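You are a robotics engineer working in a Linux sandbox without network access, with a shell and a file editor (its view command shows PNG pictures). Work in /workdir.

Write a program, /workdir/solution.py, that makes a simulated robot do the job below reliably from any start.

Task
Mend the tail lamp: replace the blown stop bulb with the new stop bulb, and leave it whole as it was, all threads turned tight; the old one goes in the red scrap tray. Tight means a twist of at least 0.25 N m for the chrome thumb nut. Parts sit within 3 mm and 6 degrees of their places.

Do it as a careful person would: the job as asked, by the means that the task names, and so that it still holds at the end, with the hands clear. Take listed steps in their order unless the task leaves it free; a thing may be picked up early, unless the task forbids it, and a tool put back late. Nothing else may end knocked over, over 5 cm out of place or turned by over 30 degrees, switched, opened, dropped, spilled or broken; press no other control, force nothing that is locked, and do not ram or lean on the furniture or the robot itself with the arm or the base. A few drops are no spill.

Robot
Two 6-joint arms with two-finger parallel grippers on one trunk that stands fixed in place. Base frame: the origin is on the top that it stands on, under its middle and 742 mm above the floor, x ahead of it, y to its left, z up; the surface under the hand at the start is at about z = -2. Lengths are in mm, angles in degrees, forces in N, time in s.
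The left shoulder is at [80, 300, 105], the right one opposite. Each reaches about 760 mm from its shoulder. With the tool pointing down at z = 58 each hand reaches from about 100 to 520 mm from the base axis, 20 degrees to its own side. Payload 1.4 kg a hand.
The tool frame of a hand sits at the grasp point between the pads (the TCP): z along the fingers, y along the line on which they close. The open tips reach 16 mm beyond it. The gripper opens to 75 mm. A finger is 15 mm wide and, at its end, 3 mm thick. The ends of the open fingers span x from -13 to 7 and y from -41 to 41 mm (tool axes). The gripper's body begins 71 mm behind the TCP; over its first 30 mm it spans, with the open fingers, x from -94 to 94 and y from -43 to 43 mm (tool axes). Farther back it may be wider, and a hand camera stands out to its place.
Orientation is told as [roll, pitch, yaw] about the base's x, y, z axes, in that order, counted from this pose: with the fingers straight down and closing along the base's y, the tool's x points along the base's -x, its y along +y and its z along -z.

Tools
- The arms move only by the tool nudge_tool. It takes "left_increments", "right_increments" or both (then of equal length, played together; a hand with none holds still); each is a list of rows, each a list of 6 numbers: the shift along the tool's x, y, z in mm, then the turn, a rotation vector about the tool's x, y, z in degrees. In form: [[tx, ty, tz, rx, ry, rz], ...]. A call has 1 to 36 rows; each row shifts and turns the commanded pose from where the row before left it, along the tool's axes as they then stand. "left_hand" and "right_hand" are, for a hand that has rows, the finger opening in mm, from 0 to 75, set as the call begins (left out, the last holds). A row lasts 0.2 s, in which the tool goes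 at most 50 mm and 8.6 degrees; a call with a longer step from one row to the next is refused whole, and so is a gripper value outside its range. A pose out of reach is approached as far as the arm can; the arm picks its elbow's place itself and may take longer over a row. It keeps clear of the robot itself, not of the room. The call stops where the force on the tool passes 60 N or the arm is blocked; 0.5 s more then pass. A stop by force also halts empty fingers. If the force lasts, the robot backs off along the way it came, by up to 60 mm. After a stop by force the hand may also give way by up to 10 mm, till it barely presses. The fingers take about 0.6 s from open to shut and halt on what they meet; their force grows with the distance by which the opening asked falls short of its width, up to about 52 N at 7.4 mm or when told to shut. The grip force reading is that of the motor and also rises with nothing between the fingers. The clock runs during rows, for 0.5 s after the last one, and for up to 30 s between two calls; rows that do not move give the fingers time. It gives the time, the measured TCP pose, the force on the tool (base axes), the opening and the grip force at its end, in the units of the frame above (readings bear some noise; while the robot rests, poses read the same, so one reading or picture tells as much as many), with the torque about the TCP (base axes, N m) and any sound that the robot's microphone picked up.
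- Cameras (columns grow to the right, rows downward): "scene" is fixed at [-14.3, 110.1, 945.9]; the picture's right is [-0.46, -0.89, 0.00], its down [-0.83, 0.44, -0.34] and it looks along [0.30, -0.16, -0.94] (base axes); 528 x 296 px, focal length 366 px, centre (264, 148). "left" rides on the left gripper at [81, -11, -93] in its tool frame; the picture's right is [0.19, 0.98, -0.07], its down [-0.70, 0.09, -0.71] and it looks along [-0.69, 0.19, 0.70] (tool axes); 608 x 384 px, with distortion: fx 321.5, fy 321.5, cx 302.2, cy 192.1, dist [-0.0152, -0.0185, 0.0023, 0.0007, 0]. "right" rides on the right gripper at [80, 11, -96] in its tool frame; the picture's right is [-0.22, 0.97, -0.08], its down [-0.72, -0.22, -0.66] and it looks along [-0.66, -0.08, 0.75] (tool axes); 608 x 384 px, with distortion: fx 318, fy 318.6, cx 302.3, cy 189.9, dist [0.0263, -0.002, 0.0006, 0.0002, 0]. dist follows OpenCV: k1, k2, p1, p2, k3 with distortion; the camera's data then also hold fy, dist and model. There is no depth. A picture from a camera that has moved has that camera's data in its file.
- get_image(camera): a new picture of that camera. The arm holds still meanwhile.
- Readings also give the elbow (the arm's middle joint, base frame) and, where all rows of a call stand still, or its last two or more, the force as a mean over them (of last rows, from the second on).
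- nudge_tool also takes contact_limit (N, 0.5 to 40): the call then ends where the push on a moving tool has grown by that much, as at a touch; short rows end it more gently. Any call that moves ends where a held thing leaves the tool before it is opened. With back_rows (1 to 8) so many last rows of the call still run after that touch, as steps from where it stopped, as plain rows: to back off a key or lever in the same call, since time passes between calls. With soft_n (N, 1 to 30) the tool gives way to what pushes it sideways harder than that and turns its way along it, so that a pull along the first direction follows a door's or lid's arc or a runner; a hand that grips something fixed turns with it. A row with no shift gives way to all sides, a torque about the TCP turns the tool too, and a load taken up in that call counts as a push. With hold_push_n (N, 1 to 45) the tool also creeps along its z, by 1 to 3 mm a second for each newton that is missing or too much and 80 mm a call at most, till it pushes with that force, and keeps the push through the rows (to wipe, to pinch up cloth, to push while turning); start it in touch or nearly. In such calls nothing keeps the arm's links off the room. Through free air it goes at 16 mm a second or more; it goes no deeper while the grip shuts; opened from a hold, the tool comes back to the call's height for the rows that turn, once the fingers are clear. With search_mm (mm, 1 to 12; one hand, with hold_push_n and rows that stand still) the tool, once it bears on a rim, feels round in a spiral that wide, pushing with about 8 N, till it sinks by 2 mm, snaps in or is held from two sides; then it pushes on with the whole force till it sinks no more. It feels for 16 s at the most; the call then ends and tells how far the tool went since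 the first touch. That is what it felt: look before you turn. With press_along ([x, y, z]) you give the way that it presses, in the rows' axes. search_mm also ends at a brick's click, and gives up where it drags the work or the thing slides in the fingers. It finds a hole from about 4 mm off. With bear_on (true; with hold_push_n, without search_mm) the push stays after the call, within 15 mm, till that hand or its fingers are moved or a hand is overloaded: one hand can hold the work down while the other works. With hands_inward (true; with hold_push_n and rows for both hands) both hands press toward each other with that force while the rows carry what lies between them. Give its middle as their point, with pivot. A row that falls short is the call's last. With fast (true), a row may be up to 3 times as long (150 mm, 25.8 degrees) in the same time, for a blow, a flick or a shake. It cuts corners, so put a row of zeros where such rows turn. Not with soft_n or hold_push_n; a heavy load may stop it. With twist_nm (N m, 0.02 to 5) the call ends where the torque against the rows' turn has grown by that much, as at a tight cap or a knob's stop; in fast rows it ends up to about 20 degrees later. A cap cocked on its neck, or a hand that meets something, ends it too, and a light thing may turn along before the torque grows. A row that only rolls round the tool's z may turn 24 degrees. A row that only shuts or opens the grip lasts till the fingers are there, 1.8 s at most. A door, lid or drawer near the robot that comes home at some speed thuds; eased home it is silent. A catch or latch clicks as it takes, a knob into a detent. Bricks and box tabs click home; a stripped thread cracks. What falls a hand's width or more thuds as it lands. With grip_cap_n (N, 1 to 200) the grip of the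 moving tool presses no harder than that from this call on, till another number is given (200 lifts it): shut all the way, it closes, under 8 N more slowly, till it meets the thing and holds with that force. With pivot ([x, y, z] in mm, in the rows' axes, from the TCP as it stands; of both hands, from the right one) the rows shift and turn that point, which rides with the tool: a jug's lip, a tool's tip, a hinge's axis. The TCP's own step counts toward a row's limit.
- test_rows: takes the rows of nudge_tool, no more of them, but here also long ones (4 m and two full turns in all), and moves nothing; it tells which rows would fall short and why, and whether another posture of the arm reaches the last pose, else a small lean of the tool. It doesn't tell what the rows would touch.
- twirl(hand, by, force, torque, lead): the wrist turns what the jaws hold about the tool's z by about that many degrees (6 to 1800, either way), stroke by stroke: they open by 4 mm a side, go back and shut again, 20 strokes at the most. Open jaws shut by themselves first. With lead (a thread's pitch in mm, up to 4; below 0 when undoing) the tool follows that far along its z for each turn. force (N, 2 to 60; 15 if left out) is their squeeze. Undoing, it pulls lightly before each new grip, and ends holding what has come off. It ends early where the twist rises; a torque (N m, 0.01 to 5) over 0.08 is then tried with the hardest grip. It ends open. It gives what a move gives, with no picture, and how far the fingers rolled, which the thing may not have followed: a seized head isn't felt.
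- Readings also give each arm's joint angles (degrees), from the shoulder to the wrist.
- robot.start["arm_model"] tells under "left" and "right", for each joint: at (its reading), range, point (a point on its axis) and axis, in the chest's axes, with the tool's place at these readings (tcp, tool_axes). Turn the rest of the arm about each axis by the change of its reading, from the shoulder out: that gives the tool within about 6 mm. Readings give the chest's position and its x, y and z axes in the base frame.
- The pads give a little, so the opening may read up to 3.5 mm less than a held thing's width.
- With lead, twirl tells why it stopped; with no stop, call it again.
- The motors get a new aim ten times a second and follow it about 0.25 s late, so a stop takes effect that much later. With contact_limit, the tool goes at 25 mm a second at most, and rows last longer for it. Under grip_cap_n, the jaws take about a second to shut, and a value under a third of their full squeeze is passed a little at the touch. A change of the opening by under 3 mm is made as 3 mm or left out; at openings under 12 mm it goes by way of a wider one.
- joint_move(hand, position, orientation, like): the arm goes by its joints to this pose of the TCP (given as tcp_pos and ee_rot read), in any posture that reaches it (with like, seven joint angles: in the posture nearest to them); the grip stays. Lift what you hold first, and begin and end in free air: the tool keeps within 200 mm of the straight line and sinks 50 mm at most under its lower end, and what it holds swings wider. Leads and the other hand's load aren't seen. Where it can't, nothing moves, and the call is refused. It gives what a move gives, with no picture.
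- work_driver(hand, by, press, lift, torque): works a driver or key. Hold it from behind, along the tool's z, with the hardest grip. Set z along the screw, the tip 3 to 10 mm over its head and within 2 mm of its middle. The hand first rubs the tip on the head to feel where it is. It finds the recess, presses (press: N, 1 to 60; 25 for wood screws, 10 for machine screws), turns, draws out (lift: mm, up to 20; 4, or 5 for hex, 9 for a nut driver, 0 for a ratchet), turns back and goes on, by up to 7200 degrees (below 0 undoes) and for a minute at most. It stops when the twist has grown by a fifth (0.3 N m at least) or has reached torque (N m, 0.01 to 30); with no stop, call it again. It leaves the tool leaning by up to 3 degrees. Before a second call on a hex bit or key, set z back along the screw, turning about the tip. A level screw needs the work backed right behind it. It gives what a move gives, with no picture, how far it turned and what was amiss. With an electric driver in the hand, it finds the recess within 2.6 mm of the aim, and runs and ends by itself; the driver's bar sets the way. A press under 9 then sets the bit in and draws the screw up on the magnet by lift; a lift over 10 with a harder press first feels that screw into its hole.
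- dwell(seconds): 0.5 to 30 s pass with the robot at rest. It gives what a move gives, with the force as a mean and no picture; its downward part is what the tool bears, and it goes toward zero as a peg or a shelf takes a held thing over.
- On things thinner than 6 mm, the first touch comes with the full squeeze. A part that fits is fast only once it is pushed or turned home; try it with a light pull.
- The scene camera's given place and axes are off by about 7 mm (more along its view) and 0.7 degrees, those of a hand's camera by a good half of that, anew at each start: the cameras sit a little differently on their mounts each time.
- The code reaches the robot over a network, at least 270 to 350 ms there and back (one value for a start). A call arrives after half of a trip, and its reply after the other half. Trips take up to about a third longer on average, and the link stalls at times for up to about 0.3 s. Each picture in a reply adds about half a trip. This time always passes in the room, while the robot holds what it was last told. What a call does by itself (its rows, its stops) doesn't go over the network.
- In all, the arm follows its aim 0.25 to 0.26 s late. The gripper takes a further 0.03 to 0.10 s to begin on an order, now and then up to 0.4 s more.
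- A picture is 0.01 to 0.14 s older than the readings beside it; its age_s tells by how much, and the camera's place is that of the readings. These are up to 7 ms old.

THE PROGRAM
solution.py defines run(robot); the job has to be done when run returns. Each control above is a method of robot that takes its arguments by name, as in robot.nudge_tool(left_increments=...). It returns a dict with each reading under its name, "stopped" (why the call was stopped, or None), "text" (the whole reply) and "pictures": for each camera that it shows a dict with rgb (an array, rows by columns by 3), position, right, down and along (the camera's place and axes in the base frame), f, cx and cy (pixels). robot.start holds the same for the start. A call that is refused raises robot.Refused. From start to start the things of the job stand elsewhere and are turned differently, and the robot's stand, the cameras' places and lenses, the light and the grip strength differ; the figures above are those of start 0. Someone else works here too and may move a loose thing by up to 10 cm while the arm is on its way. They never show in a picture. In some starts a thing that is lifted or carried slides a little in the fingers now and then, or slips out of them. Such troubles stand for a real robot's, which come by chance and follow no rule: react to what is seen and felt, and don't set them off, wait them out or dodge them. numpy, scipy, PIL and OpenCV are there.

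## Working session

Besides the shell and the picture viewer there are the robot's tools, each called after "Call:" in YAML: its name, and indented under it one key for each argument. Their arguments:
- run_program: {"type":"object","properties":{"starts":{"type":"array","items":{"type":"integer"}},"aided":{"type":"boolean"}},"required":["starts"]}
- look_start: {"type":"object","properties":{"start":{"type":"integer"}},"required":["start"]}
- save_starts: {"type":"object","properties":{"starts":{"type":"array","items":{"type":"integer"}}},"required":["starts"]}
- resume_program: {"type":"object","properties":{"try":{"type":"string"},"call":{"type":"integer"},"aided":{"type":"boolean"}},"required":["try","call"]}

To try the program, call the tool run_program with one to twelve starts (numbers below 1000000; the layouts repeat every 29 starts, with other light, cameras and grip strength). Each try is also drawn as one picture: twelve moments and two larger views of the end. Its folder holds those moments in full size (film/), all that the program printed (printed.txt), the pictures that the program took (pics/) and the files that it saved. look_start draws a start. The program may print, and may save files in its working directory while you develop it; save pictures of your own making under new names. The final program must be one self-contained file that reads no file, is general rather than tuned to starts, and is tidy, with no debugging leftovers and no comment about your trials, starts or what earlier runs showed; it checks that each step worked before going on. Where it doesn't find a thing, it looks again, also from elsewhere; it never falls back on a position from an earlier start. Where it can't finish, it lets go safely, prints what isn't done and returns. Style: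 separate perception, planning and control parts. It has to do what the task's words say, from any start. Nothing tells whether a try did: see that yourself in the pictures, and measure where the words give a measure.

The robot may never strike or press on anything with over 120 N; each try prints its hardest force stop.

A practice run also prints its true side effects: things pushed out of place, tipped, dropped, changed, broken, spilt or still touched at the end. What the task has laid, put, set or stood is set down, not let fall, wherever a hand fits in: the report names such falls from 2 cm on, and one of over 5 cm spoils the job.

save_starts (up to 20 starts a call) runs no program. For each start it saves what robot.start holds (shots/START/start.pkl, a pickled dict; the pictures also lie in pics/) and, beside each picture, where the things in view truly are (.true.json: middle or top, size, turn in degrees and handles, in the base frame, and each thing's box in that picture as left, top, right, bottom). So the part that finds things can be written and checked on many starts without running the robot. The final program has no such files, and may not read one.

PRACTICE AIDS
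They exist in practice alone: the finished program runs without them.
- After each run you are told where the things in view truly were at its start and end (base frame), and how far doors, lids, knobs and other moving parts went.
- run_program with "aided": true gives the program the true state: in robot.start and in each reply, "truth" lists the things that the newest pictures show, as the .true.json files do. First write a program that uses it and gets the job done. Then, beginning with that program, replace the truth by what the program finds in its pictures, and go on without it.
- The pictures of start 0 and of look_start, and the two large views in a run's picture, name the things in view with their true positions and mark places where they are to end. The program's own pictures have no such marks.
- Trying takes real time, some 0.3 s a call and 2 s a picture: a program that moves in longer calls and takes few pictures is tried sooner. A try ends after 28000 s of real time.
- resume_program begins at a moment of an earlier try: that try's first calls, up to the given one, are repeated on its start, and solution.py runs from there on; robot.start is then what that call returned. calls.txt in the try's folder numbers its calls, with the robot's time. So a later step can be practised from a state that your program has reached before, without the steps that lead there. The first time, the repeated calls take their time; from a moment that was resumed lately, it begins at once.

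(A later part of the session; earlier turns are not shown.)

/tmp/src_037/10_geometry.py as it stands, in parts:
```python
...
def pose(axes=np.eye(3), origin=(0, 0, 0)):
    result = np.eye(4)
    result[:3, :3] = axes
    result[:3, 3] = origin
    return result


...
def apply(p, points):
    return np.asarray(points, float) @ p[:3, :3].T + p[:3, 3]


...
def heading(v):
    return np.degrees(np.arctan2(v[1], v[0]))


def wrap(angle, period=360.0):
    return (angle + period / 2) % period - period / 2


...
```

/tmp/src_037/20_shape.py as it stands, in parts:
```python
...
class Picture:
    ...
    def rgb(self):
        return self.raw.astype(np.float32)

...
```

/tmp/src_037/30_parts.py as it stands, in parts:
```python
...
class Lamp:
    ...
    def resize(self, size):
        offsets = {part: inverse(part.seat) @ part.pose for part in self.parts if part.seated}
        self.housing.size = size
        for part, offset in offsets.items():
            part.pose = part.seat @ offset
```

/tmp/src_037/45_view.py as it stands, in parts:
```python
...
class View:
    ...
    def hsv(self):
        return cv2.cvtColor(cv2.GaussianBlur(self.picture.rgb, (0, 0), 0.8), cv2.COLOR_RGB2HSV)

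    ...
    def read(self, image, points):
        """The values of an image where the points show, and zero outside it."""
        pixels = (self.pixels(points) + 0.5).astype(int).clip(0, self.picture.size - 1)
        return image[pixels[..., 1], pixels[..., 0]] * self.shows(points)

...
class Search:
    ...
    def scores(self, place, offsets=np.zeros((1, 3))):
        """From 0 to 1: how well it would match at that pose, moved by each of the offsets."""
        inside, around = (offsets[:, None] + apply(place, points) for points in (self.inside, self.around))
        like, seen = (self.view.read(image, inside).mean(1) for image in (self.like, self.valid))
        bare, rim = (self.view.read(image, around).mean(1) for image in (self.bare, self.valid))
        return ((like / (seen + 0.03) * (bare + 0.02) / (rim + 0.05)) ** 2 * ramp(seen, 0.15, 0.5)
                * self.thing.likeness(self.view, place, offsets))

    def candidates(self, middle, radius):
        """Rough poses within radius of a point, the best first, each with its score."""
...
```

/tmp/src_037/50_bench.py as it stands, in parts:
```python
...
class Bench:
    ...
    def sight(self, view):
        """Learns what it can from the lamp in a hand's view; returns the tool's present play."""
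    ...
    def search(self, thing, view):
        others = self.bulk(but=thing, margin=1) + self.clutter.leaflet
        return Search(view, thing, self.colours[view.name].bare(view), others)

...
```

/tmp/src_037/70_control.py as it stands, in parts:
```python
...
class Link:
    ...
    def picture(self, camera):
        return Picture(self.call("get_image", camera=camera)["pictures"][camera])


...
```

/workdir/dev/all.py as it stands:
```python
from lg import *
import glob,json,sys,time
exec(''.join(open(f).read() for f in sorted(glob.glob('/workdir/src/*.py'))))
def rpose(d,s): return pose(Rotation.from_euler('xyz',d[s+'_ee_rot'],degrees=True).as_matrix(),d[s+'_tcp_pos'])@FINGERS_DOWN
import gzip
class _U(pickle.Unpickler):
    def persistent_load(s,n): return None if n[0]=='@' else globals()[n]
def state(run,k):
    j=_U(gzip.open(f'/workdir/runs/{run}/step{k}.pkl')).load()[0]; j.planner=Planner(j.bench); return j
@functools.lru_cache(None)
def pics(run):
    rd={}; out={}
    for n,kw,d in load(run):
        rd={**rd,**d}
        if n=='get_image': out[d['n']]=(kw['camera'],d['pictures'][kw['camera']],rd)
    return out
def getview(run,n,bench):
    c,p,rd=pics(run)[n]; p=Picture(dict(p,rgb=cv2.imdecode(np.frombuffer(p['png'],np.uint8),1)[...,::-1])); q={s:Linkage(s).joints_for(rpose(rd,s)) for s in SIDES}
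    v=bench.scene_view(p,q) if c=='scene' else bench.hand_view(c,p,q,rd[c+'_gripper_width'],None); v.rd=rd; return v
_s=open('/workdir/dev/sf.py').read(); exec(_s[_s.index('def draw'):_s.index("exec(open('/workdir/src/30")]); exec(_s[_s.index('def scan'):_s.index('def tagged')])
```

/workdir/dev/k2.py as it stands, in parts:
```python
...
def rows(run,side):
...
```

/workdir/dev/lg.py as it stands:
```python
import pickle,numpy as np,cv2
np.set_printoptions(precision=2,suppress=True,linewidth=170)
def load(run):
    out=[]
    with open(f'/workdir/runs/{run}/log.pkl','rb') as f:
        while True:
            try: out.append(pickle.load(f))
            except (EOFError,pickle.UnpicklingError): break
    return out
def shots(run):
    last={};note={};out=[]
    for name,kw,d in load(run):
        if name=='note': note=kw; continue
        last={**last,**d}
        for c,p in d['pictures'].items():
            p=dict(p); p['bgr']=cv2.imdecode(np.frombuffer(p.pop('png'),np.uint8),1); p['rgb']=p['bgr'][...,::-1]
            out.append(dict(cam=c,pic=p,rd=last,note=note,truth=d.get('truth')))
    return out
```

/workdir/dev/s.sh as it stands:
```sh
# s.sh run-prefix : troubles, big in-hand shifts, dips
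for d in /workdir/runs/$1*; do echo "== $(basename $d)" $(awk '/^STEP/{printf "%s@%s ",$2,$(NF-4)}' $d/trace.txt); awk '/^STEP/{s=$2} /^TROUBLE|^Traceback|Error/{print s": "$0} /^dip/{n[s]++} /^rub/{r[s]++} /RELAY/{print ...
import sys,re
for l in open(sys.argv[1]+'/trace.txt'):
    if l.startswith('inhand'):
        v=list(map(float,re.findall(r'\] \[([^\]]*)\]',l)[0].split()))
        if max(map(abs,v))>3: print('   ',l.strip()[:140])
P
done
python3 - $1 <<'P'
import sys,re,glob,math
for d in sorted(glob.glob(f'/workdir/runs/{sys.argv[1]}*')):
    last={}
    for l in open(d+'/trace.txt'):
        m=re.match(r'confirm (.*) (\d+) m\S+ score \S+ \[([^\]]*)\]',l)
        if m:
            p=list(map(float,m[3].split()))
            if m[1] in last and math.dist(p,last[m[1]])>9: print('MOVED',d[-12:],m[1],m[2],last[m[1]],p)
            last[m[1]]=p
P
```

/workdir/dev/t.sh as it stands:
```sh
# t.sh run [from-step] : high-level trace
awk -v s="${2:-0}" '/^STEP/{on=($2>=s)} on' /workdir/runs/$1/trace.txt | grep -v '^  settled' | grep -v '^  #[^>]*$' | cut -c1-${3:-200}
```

View /workdir/dev/m.png

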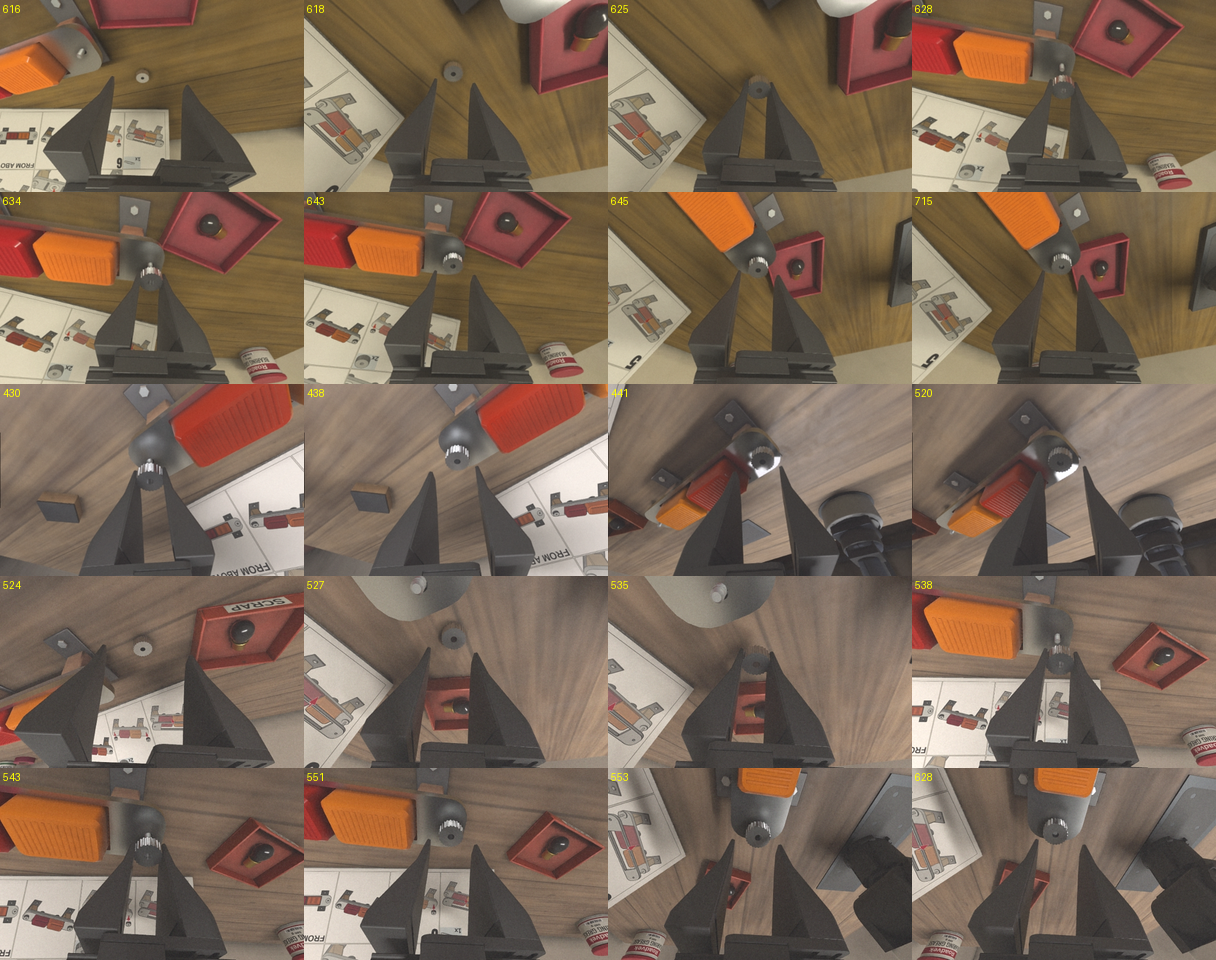

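Call:
run_program:
  starts: [219,221,223,224,226,227,228,229]
  aided: true

```text
start 219: the program ran to its end; ended at 1875 s after 681 calls; force stops 0; side effects: none; picture: runs/037_start219/film.png
truly, at the start (base frame, mm): amber tail lens middle [273.0, 37.0, 67.0], turned -83.0 degrees; red tail lens middle [283.0, -49.0, 67.0], turned -83.0 degrees; chrome lamp surround middle [278.0, -6.0, 54.0], turned -83.0 degrees; new stop bulb middle [210.0, -315.0, 3.0], turned -134.0 degrees; chrome thumb nut middle [263.0, 119.0, 69.0], turned 111.0 degrees; chrome thumb nut middle [292.0, -131.0, 69.0], turned -15.0 degrees; red scrap tray inside top [246.0, 179.0, -4.0], turned -72.0 degrees; spares block middle [378.0, -305.0, 5.0], turned -116.0 degrees; red scrap tray middle [246.0, 179.0, 5.0], turned -72.0 degrees; tail lamp leaflet middle [483.0, -14.0, 133.0], turned -85.0 degrees; bearing grease tub middle [526.0, 614.0, 36.0], turned -87.0 degrees; insulating tape roll middle [707.0, -449.0, 1.0], turned -74.0 degrees; primer aerosol middle [650.0, -556.0, 89.0], turned -83.0 degrees
truly, at the end (base frame, mm): amber tail lens middle [273.0, 37.0, 67.0], turned -83.0 degrees; red tail lens middle [282.0, -49.0, 67.0], turned -83.0 degrees; chrome lamp surround middle [278.0, -5.0, 54.0], turned -83.0 degrees; chrome thumb nut middle [263.0, 119.0, 67.0], turned -8.0 degrees; chrome thumb nut middle [292.0, -131.0, 67.0], turned -147.0 degrees; blown stop bulb middle [245.0, 177.0, 7.0], turned -61.0 degrees; red scrap tray inside top [249.0, 182.0, -4.0], turned -72.0 degrees; spares block middle [378.0, -305.0, 5.0], turned -116.0 degrees; red scrap tray middle [249.0, 182.0, 5.0], turned -72.0 degrees; bearing grease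 tub middle [526.0, 614.0, 36.0], turned -87.0 degrees

start 221: the program ran to its end; ended at 1591 s after 579 calls; force stops 0; side effects: none; picture: runs/037_start221/film.png
truly, at the start (base frame, mm): amber tail lens middle [262.0, 98.0, 57.0], turned -95.0 degrees; red tail lens middle [256.0, 23.0, 57.0], turned -95.0 degrees; chrome lamp surround middle [259.0, 60.0, 46.0], turned -95.0 degrees; new stop bulb middle [322.0, -186.0, 2.0], turned 37.0 degrees; chrome thumb nut middle [269.0, 170.0, 59.0], turned -175.0 degrees; chrome thumb nut middle [249.0, -49.0, 59.0], turned 149.0 degrees; red scrap tray inside top [285.0, 251.0, -5.0], turned 138.0 degrees; red scrap tray middle [285.0, 251.0, 4.0], turned 138.0 degrees; spares block middle [239.0, -246.0, 3.0], turned -80.0 degrees; tail lamp leaflet middle [522.0, -57.0, 118.0], turned -105.0 degrees; insulating tape roll middle [540.0, -444.0, 1.0], turned -84.0 degrees; primer aerosol middle [492.0, -586.0, 86.0], turned -54.0 degrees; bearing grease tub middle [614.0, 614.0, 31.0], turned -65.0 degrees
truly, at the end (base frame, mm): amber tail lens middle [262.0, 98.0, 57.0], turned -95.0 degrees; red tail lens middle [255.0, 22.0, 57.0], turned -95.0 degrees; chrome lamp surround middle [258.0, 61.0, 46.0], turned -95.0 degrees; chrome thumb nut middle [269.0, 170.0, 57.0], turned -90.0 degrees; chrome thumb nut middle [249.0, -49.0, 57.0], turned 127.0 degrees; blown stop bulb middle [283.0, 259.0, 6.0], turned 21.0 degrees; red scrap tray inside top [286.0, 250.0, -5.0], turned 138.0 degrees; red scrap tray middle [286.0, 250.0, 4.0], turned 138.0 degrees; primer aerosol middle [492.0, -586.0, 86.0], turned -54.0 degrees; insulating tape roll middle [540.0, -444.0,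 1.0], turned -84.0 degrees

start 223: the program ran to its end; ended at 1651 s after 600 calls; force stops 0; side effects: none; picture: runs/037_start223/film.png
truly, at the start (base frame, mm): amber tail lens middle [286.0, 184.0, 67.0], turned -97.0 degrees; red tail lens middle [277.0, 106.0, 67.0], turned -97.0 degrees; chrome lamp surround middle [281.0, 145.0, 55.0], turned -97.0 degrees; new stop bulb middle [299.0, -79.0, 9.0], turned -22.0 degrees; chrome thumb nut middle [294.0, 257.0, 68.0], turned -100.0 degrees; chrome thumb nut middle [268.0, 32.0, 67.0], turned -97.0 degrees; red scrap tray inside top [281.0, 343.0, 3.0], turned 42.0 degrees; tail lamp leaflet middle [538.0, 221.0, 135.0], turned -78.0 degrees; red scrap tray middle [281.0, 343.0, 12.0], turned 42.0 degrees; insulating tape roll middle [507.0, -363.0, 9.0], turned -143.0 degrees; spares block middle [246.0, -190.0, 11.0], turned -88.0 degrees; primer aerosol middle [527.0, -518.0, 94.0], turned -132.0 degrees; bearing grease tub middle [640.0, 656.0, 39.0], turned -27.0 degrees
truly, at the end (base frame, mm): amber tail lens middle [286.0, 183.0, 67.0], turned -97.0 degrees; red tail lens middle [277.0, 106.0, 67.0], turned -97.0 degrees; chrome lamp surround middle [282.0, 144.0, 55.0], turned -97.0 degrees; chrome thumb nut middle [294.0, 257.0, 67.0], turned -167.0 degrees; chrome thumb nut middle [268.0, 32.0, 67.0], turned 131.0 degrees; blown stop bulb middle [280.0, 338.0, 14.0], turned 126.0 degrees; red scrap tray inside top [281.0, 344.0, 3.0], turned 42.0 degrees; red scrap tray middle [281.0, 344.0, 12.0], turned 42.0 degrees; spares block middle [246.0, -190.0, 11.0], turned -88.0 degrees; primer aerosol middle [527.0, -518.0, 94.0], turned -132.0 degrees;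 insulating tape roll middle [507.0, -363.0, 9.0], turned -143.0 degrees; tail lamp leaflet middle [538.0, 221.0, 135.0], turned -78.0 degrees

start 224: the program crashed; ended at 971 s after 346 calls; force stops 0; side effects: tl blown is still touched; picture: runs/037_start224/film.png
truly, at the start (base frame, mm): amber tail lens middle [328.0, 123.0, 57.0], turned -98.0 degrees; red tail lens middle [318.0, 49.0, 57.0], turned -98.0 degrees; chrome lamp surround middle [323.0, 86.0, 46.0], turned -98.0 degrees; chrome thumb nut middle [337.0, 193.0, 58.0], turned 143.0 degrees; chrome thumb nut middle [309.0, -21.0, 59.0], turned 167.0 degrees; red scrap tray inside top [278.0, 275.0, -4.0], turned -9.0 degrees; red scrap tray middle [278.0, 275.0, 5.0], turned -9.0 degrees; spares block middle [292.0, -228.0, 4.0], turned -56.0 degrees; insulating tape roll middle [558.0, -426.0, 3.0], turned 138.0 degrees; primer aerosol middle [611.0, -512.0, 94.0], turned -83.0 degrees; tail lamp leaflet middle [578.0, 8.0, 123.0], turned -85.0 degrees
truly, at the end (base frame, mm): chrome lamp surround middle [193.0, 64.0, -3.0], turned -97.0 degrees; chrome thumb nut middle [317.0, -94.0, 0.0], turned -44.0 degrees; blown stop bulb middle [147.0, 463.0, 94.0], turned 153.0 degrees; red scrap tray inside top [278.0, 275.0, -4.0], turned -9.0 degrees; red scrap tray middle [278.0, 275.0, 5.0], turned -9.0 degrees; spares block middle [292.0, -228.0, 4.0], turned -56.0 degrees; insulating tape roll middle [558.0, -426.0, 3.0], turned 138.0 degrees
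Traceback (most recent call last):
  File "solution.py", line 2651, in run
    try: EXTRA(job) if EXTRA else job.run()
                                  ~~~~~~~^^
  File "solution.py", line 2532, in run
    self.attempt(action)
    ~~~~~~~~~~~~^^^^^^^^
  File "solution.py", line 2524, in attempt
    return action()
  File "solution.py", line 2457, in scrap
    self.put_in_tray(self.fetch(bulb, self.planner.places_in(tray, bulb)))
    ~~~~~~~~~~~~~~~~^^^^^^^^^^^^^^^^^^^^^^^^^^^^^^^^^^^^^^^^^^^^^^^^^^^^^^
  File "solution.py", line 2446, in put_in_tray
    self.find(tray)
    ~~~~~~~~~^^^^^^
  File "solution.py", line 2108, in find
    raise Trouble(f"the {thing.name} is not to be found")
          ~~~~~~~^^^^^^^^^^^^^^^^^^^^^^^^^^^^^^^^^^^^^^^^
  File "solution.py", line 2625, in _tr
    if 'not to be found' in a[0] or _G['rec'].n>1400: raise SystemError('dev stop')
                                                      ^^^^^^^^^^^^^^^^^^^^^^^^^^^^^
SystemError: dev stop

start 226: the program ran to its end; ended at 1603 s after 595 calls; force stops 0; side effects: none; picture: runs/037_start226/film.png
truly, at the start (base frame, mm): amber tail lens middle [283.0, 23.0, 61.0], turned -83.0 degrees; red tail lens middle [292.0, -55.0, 61.0], turned -83.0 degrees; chrome lamp surround middle [287.0, -16.0, 49.0], turned -83.0 degrees; new stop bulb middle [239.0, -361.0, 3.0], turned -43.0 degrees; chrome thumb nut middle [274.0, 98.0, 62.0], turned 172.0 degrees; chrome thumb nut middle [301.0, -129.0, 62.0], turned -163.0 degrees; red scrap tray inside top [175.0, 143.0, -3.0], turned -99.0 degrees; spares block middle [371.0, -347.0, 4.0], turned -71.0 degrees; tail lamp leaflet middle [525.0, 50.0, 125.0], turned -102.0 degrees; red scrap tray middle [175.0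, 143.0, 6.0], turned -99.0 degrees; insulating tape roll middle [659.0, -431.0, 2.0], turned -60.0 degrees; bearing grease tub middle [493.0, 626.0, 33.0], turned -5.0 degrees
truly, at the end (base frame, mm): amber tail lens middle [282.0, 23.0, 61.0], turned -83.0 degrees; red tail lens middle [292.0, -55.0, 61.0], turned -83.0 degrees; chrome lamp surround middle [287.0, -16.0, 49.0], turned -83.0 degrees; chrome thumb nut middle [274.0, 98.0, 61.0], turned -62.0 degrees; chrome thumb nut middle [301.0, -129.0, 61.0], turned -40.0 degrees; blown stop bulb middle [175.0, 137.0, 8.0], turned 6.0 degrees; red scrap tray inside top [175.0, 145.0, -3.0], turned -99.0 degrees; spares block middle [371.0, -347.0, 4.0], turned -71.0 degrees; red scrap tray middle [175.0, 145.0, 6.0], turned -99.0 degrees; bearing grease tub middle [493.0, 626.0, 33.0], turned -5.0 degrees

start 227: the program ran to its end; ended at 1617 s after 617 calls; force stops 0; side effects: none; picture: runs/037_start227/film.png
truly, at the start (base frame, mm): amber tail lens middle [275.0, 16.0, 63.0], turned -97.0 degrees; red tail lens middle [265.0, -65.0, 63.0], turned -97.0 degrees; chrome lamp surround middle [270.0, -25.0, 51.0], turned -97.0 degrees; new stop bulb middle [366.0, -38.0, 3.0], turned -157.0 degrees; chrome thumb nut middle [284.0, 92.0, 64.0], turned 178.0 degrees; chrome thumb nut middle [255.0, -141.0, 63.0], turned -97.0 degrees; red scrap tray inside top [355.0, 147.0, -3.0], turned 86.0 degrees; red scrap tray middle [355.0, 147.0, 6.0], turned 86.0 degrees; spares block middle [221.0, -362.0, 23.0], turned -128.0 degrees; tail lamp leaflet middle [543.0, -29.0, 134.0], turned -101.0 degrees; insulating tape roll middle [500.0, -573.0, 2.0], turned -95.0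 degrees; bearing grease tub middle [671.0, 484.0, 36.0], turned -115.0 degrees; primer aerosol middle [565.0, -662.0, 85.0], turned -79.0 degrees
truly, at the end (base frame, mm): amber tail lens middle [275.0, 16.0, 63.0], turned -97.0 degrees; red tail lens middle [265.0, -64.0, 63.0], turned -97.0 degrees; chrome lamp surround middle [270.0, -25.0, 51.0], turned -97.0 degrees; chrome thumb nut middle [284.0, 92.0, 63.0], turned -66.0 degrees; chrome thumb nut middle [255.0, -141.0, 63.0], turned -78.0 degrees; blown stop bulb middle [356.0, 149.0, 8.0], turned -59.0 degrees; red scrap tray inside top [356.0, 147.0, -3.0], turned 86.0 degrees; spares block middle [221.0, -362.0, 23.0], turned -128.0 degrees; red scrap tray middle [356.0, 147.0, 6.0], turned 86.0 degrees; insulating tape roll middle [500.0, -573.0, 2.0], turned -95.0 degrees

start 228: the program ran to its end; ended at 1676 s after 611 calls; force stops 0; side effects: none; picture: runs/037_start228/film.png
truly, at the start (base frame, mm): amber tail lens middle [308.0, 118.0, 66.0], turned -94.0 degrees; red tail lens middle [301.0, 36.0, 66.0], turned -94.0 degrees; chrome lamp surround middle [304.0, 77.0, 54.0], turned -94.0 degrees; new stop bulb middle [422.0, 72.0, 5.0], turned 131.0 degrees; chrome thumb nut middle [314.0, 197.0, 68.0], turned 176.0 degrees; chrome thumb nut middle [295.0, -42.0, 68.0], turned 91.0 degrees; red scrap tray inside top [403.0, 248.0, -2.0], turned 67.0 degrees; red scrap tray middle [403.0, 248.0, 7.0], turned 67.0 degrees; spares block middle [291.0, -191.0, 7.0], turned -60.0 degrees; insulating tape roll middle [557.0, -458.0, 4.0], turned -112.0 degrees; primer aerosol middle [543.0, -548.0, 91.0], turned -63.0 degrees; tail lamp leaflet middle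 [610.0, 63.0, 122.0], turned -94.0 degrees; bearing grease tub middle [643.0, 615.0, 37.0], turned -55.0 degrees
truly, at the end (base frame, mm): amber tail lens middle [308.0, 118.0, 66.0], turned -94.0 degrees; red tail lens middle [302.0, 36.0, 66.0], turned -94.0 degrees; chrome lamp surround middle [305.0, 77.0, 54.0], turned -95.0 degrees; chrome thumb nut middle [314.0, 197.0, 66.0], turned -28.0 degrees; chrome thumb nut middle [295.0, -42.0, 66.0], turned 19.0 degrees; blown stop bulb middle [405.0, 249.0, 10.0], turned 60.0 degrees; red scrap tray inside top [409.0, 247.0, -2.0], turned 67.0 degrees; spares block middle [291.0, -191.0, 7.0], turned -60.0 degrees; red scrap tray middle [409.0, 247.0, 7.0], turned 67.0 degrees; primer aerosol middle [543.0, -548.0, 91.0], turned -63.0 degrees; insulating tape roll middle [557.0, -458.0, 4.0], turned -112.0 degrees

start 229: the program ran to its end; ended at 1477 s after 531 calls; force stops 0; side effects: none; picture: runs/037_start229/film.png
truly, at the start (base frame, mm): amber tail lens middle [266.0, -21.0, 65.0], turned -97.0 degrees; red tail lens middle [256.0, -102.0, 65.0], turned -97.0 degrees; chrome lamp surround middle [261.0, -61.0, 54.0], turned -97.0 degrees; new stop bulb middle [300.0, -264.0, 6.0], turned -2.0 degrees; red scrap tray inside top [316.0, 232.0, -1.0], turned -111.0 degrees; red scrap tray middle [316.0, 232.0, 9.0], turned -111.0 degrees; spares block middle [174.0, -387.0, 7.0], turned -44.0 degrees; tail lamp leaflet middle [502.0, -188.0, 137.0], turned -107.0 degrees; bearing grease tub middle [642.0, 520.0, 35.0], turned -109.0 degrees; insulating tape roll middle [500.0, -600.0, 5.0], turned -94.0 degrees
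truly, at the end (base frame, mm): amber tail lens middle [266.0, -21.0, 65.0], turned -97.0 degrees; red tail lens middle [256.0, -101.0, 65.0], turned -97.0 degrees; chrome lamp surround middle [261.0, -62.0, 53.0], turned -97.0 degrees; chrome thumb nut middle [275.0, 56.0, 66.0], turned -74.0 degrees; spares block middle [174.0, -387.0, 7.0], turned -44.0 degrees; red scrap tray middle [317.0, 233.0, 9.0], turned -111.0 degrees; insulating tape roll middle [500.0, -600.0, 5.0], turned -94.0 degrees; tail lamp leaflet middle [502.0, -188.0, 137.0], turned -107.0 degrees
```

```bash
cd /workdir && sh dev/s.sh 037 | grep -v inhand | cut -c1-150; sh dev/t.sh 037_start224 | grep -v "^sight\|^inhand" | grep -n "tray\|STEP 5" | cut -c1-170 | head -24; grep -n "^class Tray" -A36 src/30_parts.py | cut -d- -f2-
```

```text
== 037_start219 0@0 1@91 2@167 3@242 4@263 5@285 6@313 7@361 8@400 9@435 10@552 11@680
dips6=1/1 dips7=1/2 dips8=1/1 dips9=2/2 dips10=2/1 
== 037_start221 0@0 1@40 2@96 3@155 4@178 5@199 6@226 7@300 8@332 9@366 10@469 11@578
6: RELAY
dips6=1/1 dips7=1/ dips8=1/1 dips9=1/ dips10=1/ 
== 037_start223 0@0 1@37 2@93 3@162 4@181 5@201 6@221 7@320 8@351 9@413 10@503 11@599
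6: RELAY
8: #367 >> stopped in row 3 (left hand): the held thing left the tool; the commanded pose is now the measured one
8: TROUBLE 368 the surround slipped out of the fingers
8: TROUBLE TROUBLE 368 the surround slipped out of the fingers
dips6=3/3 dips7=1/ dips8=1/1 dips9=1/1 dips10=1/ 
== 037_start224 0@0 1@84 2@149 3@196 4@218 5@239
5: TROUBLE 346 the scrap tray is not to be found
5: Traceback (most recent call last):
5:     if 'not to be found' in a[0] or _G['rec'].n>1400: raise SystemError('dev stop')
5: SystemError: dev stop

== 037_start226 0@0 1@39 2@96 3@157 4@177 5@198 6@225 7@288 8@365 9@402 10@503 11@594
dips6=2/1 dips7=1/1 dips8=1/1 dips9=1/1 dips10=1/ 
== 037_start227 0@0 1@37 2@103 3@188 4@211 5@233 6@265 7@340 8@368 9@397 10@513 11@616
6: RELAY
dips6=1/ dips7=1/ dips8=1/1 dips9=1/ dips10=1/ 
== 037_start228 0@0 1@36 2@95 3@161 4@182 5@203 6@229 7@283 8@323 9@347 10@465 11@610
dips6=1/1 dips7=1/1 dips8=1/ dips9=1/1 dips10=4/4 
== 037_start229 0@0 1@37 2@98 3@161 4@182 5@203 6@233 7@282 8@310 9@345 10@441 11@530
dips6=1/ dips7=1/ dips8=1/1 dips9=1/ dips10=1/1 
MOVED 037_start221 new bulb 249 [289.9, -195.1, 11.2] [286.0, -327.0, 12.4]
MOVED 037_start223 new bulb 245 [300.9, -87.2, 12.0] [390.8, -102.4, 11.1]
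MOVED 037_start226 red lens 331 [371.5, 159.5, 1.4] [354.8, 151.3, -0.2]
MOVED 037_start226 red lens 333 [354.8, 151.3, -0.2] [370.6, 160.4, 1.1]
MOVED 037_start227 new bulb 291 [376.6, -68.6, 12.7] [362.3, -342.2, 12.1]
1:STEP 0 find the lamp, the tray and the new bulb call 0 t 0.0 cpu 1
2:leads scrap tray [[272.0, 293.0], [224.0, 316.0]] 5.7
3:confirm scrap tray 34 m0.00 score 0 NO 
4:confirm scrap tray 37 m0.00 score 0 NO 
5:confirm scrap tray 39 m0.00 score 0 NO 
6:confirm scrap tray 41 m0.00 score 0 NO 
7:confirm scrap tray 43 m0.00 score 0 NO 
8:confirm scrap tray 45 m0.00 score 0 NO 
9:confirm scrap tray 47 m0.00 score 0 NO 
10:confirm scrap tray 49 m0.00 score 0 NO 
11:confirm scrap tray 52 m0.31 score 0 NO 
12:confirm scrap tray 54 m0.32 score 0 NO 
13:confirm scrap tray 56 m0.00 score 0 NO 
14:confirm scrap tray 58 m0.00 score 0 NO 
15:confirm scrap tray 60 m0.00 score 0 NO 
16:confirm scrap tray 63 m0.00 score 0 NO 
17:confirm scrap tray 65 m0.00 score 0 NO 
18:confirm scrap tray 67 m0.00 score 0 NO 
19:confirm scrap tray 70 m0.00 score 0 NO 
20:confirm scrap tray 72 m0.00 score 0 NO 
21:confirm scrap tray 74 m0.00 score 0 NO 
22:confirm scrap tray 76 m0.00 score 0 NO 
23:confirm scrap tray 78 m0.30 score 0 NO 
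24:confirm scrap tray 80 m0.62 score 0.24 [267.4 287.2  -0.5] tilt 1.1 yaw 174.7 
134:class Tray(Loose):
    """The red scrap tray; its length and width vary on their own."""

    FLOOR, STANDOFF, DOUBT = 4.0, 45.0, (10, 10, 0.4, 0.6, 0.6, 12)
    BOXES = [((-60, -49, 0), (60, 49, FLOOR)), ((-60, -49, 0), (-47, 49, 28)), ((47, -49, 0), (60, 49, 28)),
             ((-60, -49, 0), (60, -37, 28)), ((-60, 37, 0), (60, 49, 28))]
    INSIDE = lattice([0, -48, -24, 24, 48], [0, -40, 40], [22, 2])
    AROUND = np.vstack([lattice([-84, 84], [-25, 0, 25], [12]), lattice([-36, -12, 12, 36], [-73, 73], [12])])

    def guises(self, guess):
        places = [guess, guess @ turn(Z, 90)]
        if self.pose is not None and distance(self.pose, guess) < 30:
            places.append(flat_pose(*self.pose[:2, 3], 0, heading(self.pose[:3, 0])))
        return [(block(x, y, 0, 25.5, 2) + Shape.line(oblong(x - 3, y - 3, 25.5)), place)
                for x, y, place in itertools.product((51.5, 54, 56.5, 59), (42.5, 45, 47.5), places)]

    def holds_bulb(self, view):
        """Whether the blackened glass of the blown bulb shows as a disc that is darker and less red than its rim."""
        middles = apply(self.pose, lattice(range(-45, 46, 3), range(-33, 34, 3), [15]))
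        middles = middles[view.read(view.uncovered(Shape()), middles) > 0.9]
        disc, rim = (middles[:, None] + points @ view.camera[:3, :3].T
                     for points in (np.vstack([ring(7, corners=12), ring(3.5, corners=6)]), ring(17)))
        darker, greyer = (view.read(image, rim) > np.sort(view.read(image, disc))[:, -4:-3] + 0.19
                          for image in (np.log(view.picture.rgb[..., 0] + 1), view.tint[..., 0]))
        return any((darker & greyer).mean(1) > 0.4)

    def colour(self, view):
        """Red, which is duller in its dark corners, with the label and what lies in it painted over."""
        reach = 5 if view.name == "scene" else 21
        red = view.coloured(0, 20, 0.15 + 0.12 * ramp(view.hsv[..., 2], 45, 70))
        return cv2.morphologyEx(red, cv2.MORPH_CLOSE, np.ones((reach, reach)))


class Part(Loose):
    """A piece of the lamp.

    The fingers take it across WIDTH with the force SQUEEZE, GRIP_HEIGHT above its underside, after
```

```bash
cd /workdir && sh dev/t.sh 037_start224 5 | grep "tray" | cut -c1-100 | head -6; sh dev/t.sh 037_start226 7 | grep -v "^sight" | head -22 | cut -c1-180; cd dev; cat > u5.py <<'E'
from all import *
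run=sys.argv[1]; j=state(run,int(sys.argv[2])); b=j.bench; t=b.tray; print(t.pose[:3,3]); rows=[]
for n in map(int,sys.argv[3:]):
    v=getview(run,n,b); b.sight(v); s=b.search(t,v); c=s.candidates((278,275),200)
    print(n,[(p[:2,3].round(),round(heading(p[:3,0])),round(sc,2)) for p,sc in c], s.scores(t.pose).round(2))
    pts=apply(t.pose,t.INSIDE); print(' hsv',[np.percentile(v.read(v.hsv[...,k] if k else wrap(v.hsv[...,0]),pts),[10,50,90]).round(2) for k in range(3)])
    g=lambda a:cv2.cvtColor((a*255).astype(np.uint8),cv2.COLOR_GRAY2BGR)
    rows.append(np.hstack([v.picture.rgb[...,::-1].astype(np.uint8),g(s.tinted),g(s.bare)]))
cv2.imwrite('m.png',cv2.resize(np.vstack(rows),None,fx=.65,fy=.65,interpolation=cv2.INTER_AREA))
E
python u5.py 037_start224 5 34 37 80
```

```text
confirm scrap tray 255 m0.00 score 0 NO 
confirm scrap tray 257 m0.00 score 0 NO 
confirm scrap tray 259 m0.00 score 0 NO 
confirm scrap tray 261 m0.00 score 0 NO 
confirm scrap tray 263 m0.60 score 0.25 [268.9 286.5  -0.3] tilt 1.7 yaw 172.1  ERR [0.3 1.2 1.2] tt
confirm scrap tray 265 m0.00 score 0 NO 
STEP 7 put back the red lens call 288 t 798.5 cpu 112
confirm red lens 291 m0.29 score 0 NO 
confirm red lens 293 m0.67 score 0.38 [372.8 160.   -1.8] tilt 0.1 yaw 68.5  ERR [ 1.2  1.1 -1.9] ttilt 0
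confirm red lens 295 m0.31 score 0 NO 
confirm red lens 297 m0.46 score 0.75 [371.9 160.7   0.5] tilt 0.2 yaw 68.3  ERR [0.4 1.8 0.4] ttilt 0
confirm red lens 299 m0.27 score 0 NO 
confirm red lens 301 m0.37 score 0 NO 
confirm red lens 303 m0.54 score 0.84 [371.5 159.5   1.4] tilt 0.5 yaw 68.4  ERR [0.1 0.5 1.3] ttilt 0
confirm red lens 305 m0.29 score 0 NO 
leads red lens [[372.0, 161.0], [646.0, -434.0], [411.0, 217.0]] 3.5
confirm red lens 325 m0.28 score 0 NO 
confirm red lens 328 m0.00 score 0 NO 
confirm red lens 331 m0.40 score 0.79 [354.8 151.3  -0.2] tilt 0.1 yaw 158.7  ERR [-16.7  -7.5  -0.4] ttilt 0
confirm red lens 333 m0.55 score 0.86 [370.6 160.4   1.1] tilt 0.5 yaw 68.3  ERR [-0.9  1.7  0.9] ttilt 0
carry red lens left 6.2 direct [371.3 162.2  27.9] tilt 10.5 yaw -111.7 0.0 s
confirm red lens 335 m0.73/118 score 0.83 [371.5 158.9  -0.7] tilt 1.4 yaw -111.5 [ 1.  -1.6 -1.8]  ERR [-0.3  0.3 -0.8] ttilt 0
inhand red lens [(0.59, 155), (0.6, 154)] [-1.29 -0.55  2.57 -1.14  0.96 -0.9 ]  ERR [-0.1  1.5  0.2] ttilt 1
inhand red lens [(0.63, 155), (0.63, 155)] [ 0.   -0.04  0.13 -0.    0.03  0.07]  ERR [0.1 0.7 0.1] ttilt 1
hover red lens [289.7 -62.5  49.2] tilt 0.0 yaw -83.1 q [ 59.  32.  64.  70.  87. -20.]
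inhand red lens [(0.77, 102), (0.77, 102)] [ 0.02 -0.   -0.   -0.03  0.27  0.02]  ERR [-1.   0.8  1. ] ttilt 1
dip 2 calls [-1.18  0.78  5.02  0.54 -0.3 ] [-2.3  3.3  0.3]
rub 1 calls [-1.72  1.44  0.94  1.23 -0.42] [-1.4  2.7 -1.2]
[266.38 286.28  -0.15]
34 [] [0.12]
 hsv [array([22.45, 23.82, 31.78]), array([0.35, 0.54, 0.59]), array([ 74.98,  99.18, 124.49])]
37 [] [0.13]
 hsv [array([22.88, 23.83, 26.33]), array([0.5 , 0.55, 0.58]), array([ 78.87,  99.1 , 126.15])]
80 [(array([275., 298.]), 78, np.float64(0.61)), (array([237., 307.]), 80, np.float64(0.28))] [0.26]
 hsv [array([17.49, 19.41, 23.86]), array([0.34, 0.52, 0.57]), array([ 63.09,  77.9 , 101.76])]
```

View /workdir/dev/m.png

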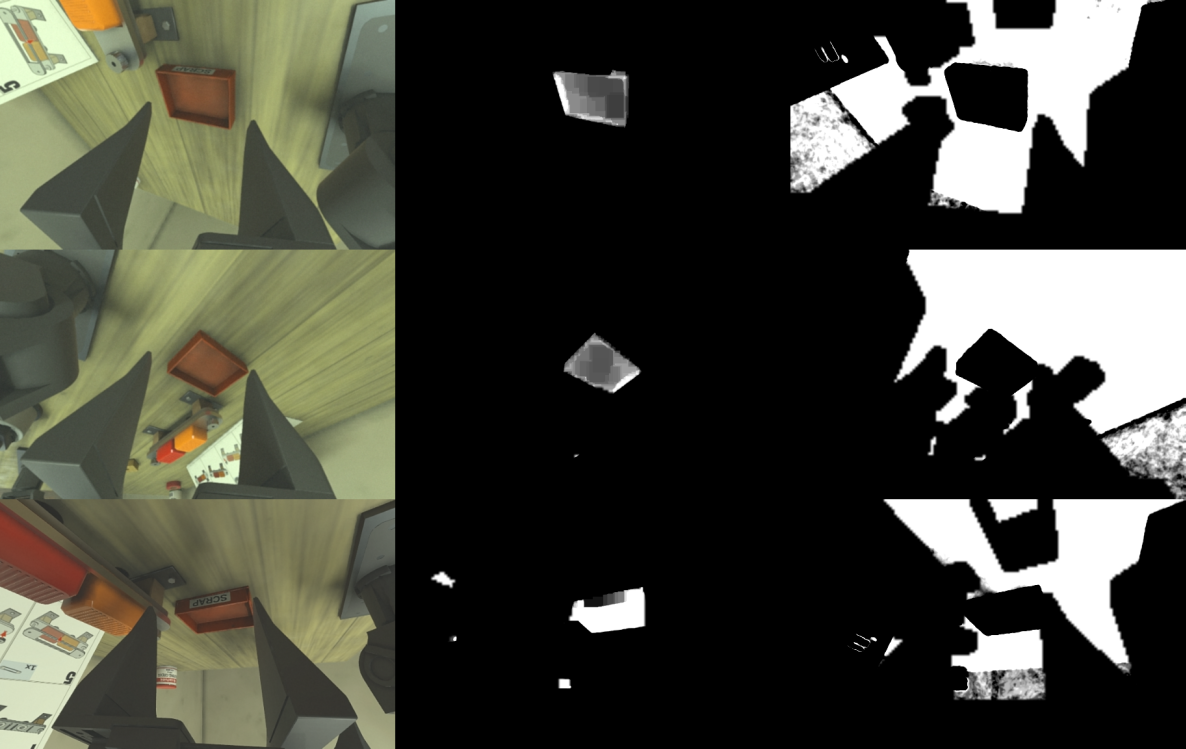

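```bash
cd /workdir && grep -n "coloured\|hsv\|warmth\|pallor\|\.tint" src/*.py | grep -v "^src/45_view.py:\(1[0-9]\|2[0-9]\|3[0-9]\):" | cut -c1-190; sed -n '/^class Picture/,/def project/p' src/20_shape.py; sed -n '/^class Lens/,/^class Lamp/p' src/30_parts.py | sed -n '25,200p'; sed -n '/^def camera_mount/,/^class/p' src/40_calibration.py
```

```text
src/30_parts.py:107:        return 1 - view.coloured(355, 12, 0.55)
src/30_parts.py:157:                          for image in (np.log(view.picture.rgb[..., 0] + 1), view.tint[..., 0]))
src/30_parts.py:163:        red = view.coloured(0, 20, 0.15 + 0.12 * ramp(view.hsv[..., 2], 45, 70))
src/30_parts.py:336:        return view.coloured(0, 20, 0.2 if self.fallen else 0.36)
src/30_parts.py:366:        glass, cap = (view.read(view.warmth, offsets[:, None] + apply(place, lattice([0], ys, zs)))
src/30_parts.py:405:        glass, bench = (np.median(view.read(view.pallor, middles + ring(radius, corners=8)), axis=1)
src/45_view.py:57:    def coloured(self, hue, spread, saturation):
src/45_view.py:58:        return ((1 - ramp(np.abs(wrap(self.hsv[..., 0] - hue)), spread, spread + 5))
src/45_view.py:59:                * ramp(self.hsv[..., 1], saturation - 0.08, saturation + 0.08))
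src/45_view.py:72:    bright = view.hsv[..., 2] / np.median(view.hsv[..., 2])
src/45_view.py:73:    amber = view.coloured(31, 12, 0.64) * ramp(bright, 0.9, 1.3)
src/45_view.py:74:    red = view.coloured(357, 17, 0.56)
src/45_view.py:101:        tints = np.vstack([np.stack([view.read(view.tint[..., k], points) for k in (0, 1)], 1)
src/45_view.py:115:        return 1 - ramp(self._oddness(view.tint), 2.7, 4.3)
src/45_view.py:119:        bare, value = self.bare(view), cv2.GaussianBlur(view.hsv[..., 2], (0, 0), 1)
src/45_view.py:128:        return self._oddness(view.tint) > 7
src/45_view.py:138:        self.tinted = self.valid * thing.colour(view)
src/45_view.py:139:        self.like, self.bare = self.tinted * (1 - bare), self.valid * bare
src/45_view.py:188:        return self.view.read(self.tinted, points).sum() >= 0.65 * self.view.read(self.valid, points).sum()
class Picture:
    """One camera picture: its optics, its colours and its edges."""

    DIRECTIONS = 12

    def __init__(self, data):
        self.raw = np.ascontiguousarray(data["rgb"])
        self.size = np.array(self.raw.shape[1::-1])
        self.focal = np.array([data["f"], data.get("fy", data["f"])], float)
        self.centre = np.array([data["cx"], data["cy"]], float) - 0.5
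        self.dist = np.array(data.get("dist", np.zeros(5)), float)
        u, _, vt = np.linalg.svd(np.array([data["right"], data["down"], data["along"]]).T)
        self.stated = pose(u @ vt, data["position"])
        self.grain = float(min(np.median(np.linalg.norm(s, axis=2)) for s in self.slopes))

    @property
    def rgb(self):
        return self.raw.astype(np.float32)

    @bulky
    def slopes(self):
        tone = cv2.GaussianBlur(np.log(self.rgb + 30), (0, 0), 0.7)
        return [cv2.Scharr(tone, -1, *order, scale=1 / 32) for order in ((1, 0), (0, 1))]

    def project(self, points):
        return self.size * (38 if self.on_side else self.WIDTH if self.pose[2, 2] > 0.85 else 48.5)

    def odd_grasps(self):
        across = self.about_middle(turn(X, 90 * self.on_side))
        return [across @ grasp for grasp in super().odd_grasps()]

    def colour(self, view):
        """Red, which is duller on its inside."""
        return view.coloured(0, 20, 0.2 if self.fallen else 0.36)


class Bulb(Part):
    """Its frame lies in the middle of its glass, z away from its cap."""

    GLASS, CAP, LENGTH, LYING_TILT = 11.9, 7.47, 32.65, 81.0
    BOXES = [((-10, -10, -14), (10, 10, 10)), ((-7, -7, -LENGTH), (7, 7, -14))]
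    INSIDE = np.vstack([lattice([0], [0, -6, 6], [0, -6, 6]), lattice([0], [-3, 3], [-15, -19, -23, -26, -28])])
    AROUND = np.vstack([lattice([0], [-22, 22], [-8, 3]), lattice([0], [-16, 16], [-30, -21, 16]),
                        lattice([0], [-6, 6], [-42, 22])])
    WAYS, YAW_STEP = 24, 10
    WIDTH, SQUEEZE, ROOM = 23.8, 24.0, 13.0
    SEAT_HEIGHT, RISE, ENTRY, LANDING, PRECISION = 66.2, 34.0, 16.1, 3.5, 0.45
    SLACK, PLAY = (1.2, 0.5, 1.2, 4, 4, 4), (1, 1, 4, 3, 3, 0)
    AIMS = [(-3, 0), (-9, 0), (3, 0), (-4, 4), (-4, -4), (-14, 0), (8, 0), (-7, 0)]

    def outline(self):
        angles = np.radians(np.arange(-15, 90, 15))
        dome = zip(self.GLASS * np.cos(angles), 12.3 * np.sin(angles))
        profiles = [[(7.8, -15.15), (8.8, -11.5), (10.58, -8), *dome], [(7.8, -15.15), (9.26, -15.85), (9.26, -17.2)],
                    [(self.CAP, -17.2), (self.CAP, -31.7), (5.07, -self.LENGTH)]]
        return sum((lathed(*profile, crease=100) for profile in profiles), Shape())

    @property
    def tip(self):
        return -self.LENGTH * self.size * Z

    def likeness(self, view, place, offsets):
        """Its brass cap is warmer in colour than its glass."""
        glass, cap = (view.read(view.warmth, offsets[:, None] + apply(place, lattice([0], ys, zs)))
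                      for ys, zs in (((-6, 0, 6), (-6, 0, 6)), ((-4, 0, 4), (-25, -29))))
        return ramp(np.median(cap, axis=1) - np.percentile(glass, 75, axis=1), -0.1, 0.2)

    def lying(self):
        return shift(z=self.GLASS * self.size) @ turn(Y, self.LYING_TILT)

    def settings(self):
        """Poses in which it can be let go over a point, each with a cost."""
        leaning = [(shift(z=self.size * (self.LENGTH * np.cos(a) + self.CAP * np.sin(a))) @ turn(Y, np.degrees(a)),
                    8 - 6 * a) for a in np.radians([45, 32, 20])]
        return [(self.lying(), 0.0)] + leaning

    def alike(self, place):
        if place[2, 2] > 0.9:
            return super().alike(place)
        return [flat_pose(*place[:3, 3], heading(place[:3, 2])) @ turn(Y, angle_between(place[:3, 2], Z))]

    def grasps(self):
        """From above, or slanting so that a lying bulb can be stood up, or askew to get at it in a corner."""
        grasps = [(turn(Z, flip) @ turn(Y, pitch) @ shift(z=5.5) @ FINGERS_DOWN, abs(pitch) / 4, True)
                  for pitch in (0, -12, -24) for flip in (0, 180)]
        slants, rolls, skews = (48, 53, 58, 68, 81, 96, 111), (0, 15, -15), (0, 20, -20, 35, -35)
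        for slant, roll, skew, flip in itertools.product(slants, rolls, skews, (0, 180)):
            grasp = turn(Z, roll) @ turn(Y, -slant) @ turn(Z, flip + skew) @ shift(z=7 + abs(roll) / 6)
            seats = slant < 60 and not (roll or skew or flip)
            cost = abs(slant - 53) / 20 if seats else abs(slant - 81) / 30 + abs(roll) / 5 + (skew / 14) ** 2
            grasps.append((grasp @ FINGERS_DOWN, 12 + cost, seats))
        return grasps


class NewBulb(Bulb):
    """The clear bulb that lies on the bench at first."""

    ELBOW_ROOM = 25.0

    def likeness(self, view, place, offsets):
        """Its glass is also paler than the bench."""
        middles = (offsets + place[:3, 3])[:, None]
        glass, bench = (np.median(view.read(view.pallor, middles + ring(radius, corners=8)), axis=1)
                        for radius in (5, 24))
        return super().likeness(view, place, offsets) * ramp(glass / (bench + 1), 1.3, 1.8)


class Lamp:
def camera_mount(picture, tool, opening):
    """A hand camera's pose in the tool's axes, from where it sees the fingers."""
    stated = inverse(tool) @ picture.stated
    spread = spread_about(stated, [2.4, 2.4, 5, 0.25, 0.25, 0.25])
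    return inverse(Fit(picture, finger_outline(opening), inverse(stated), spread).place)


class Sighting:
```

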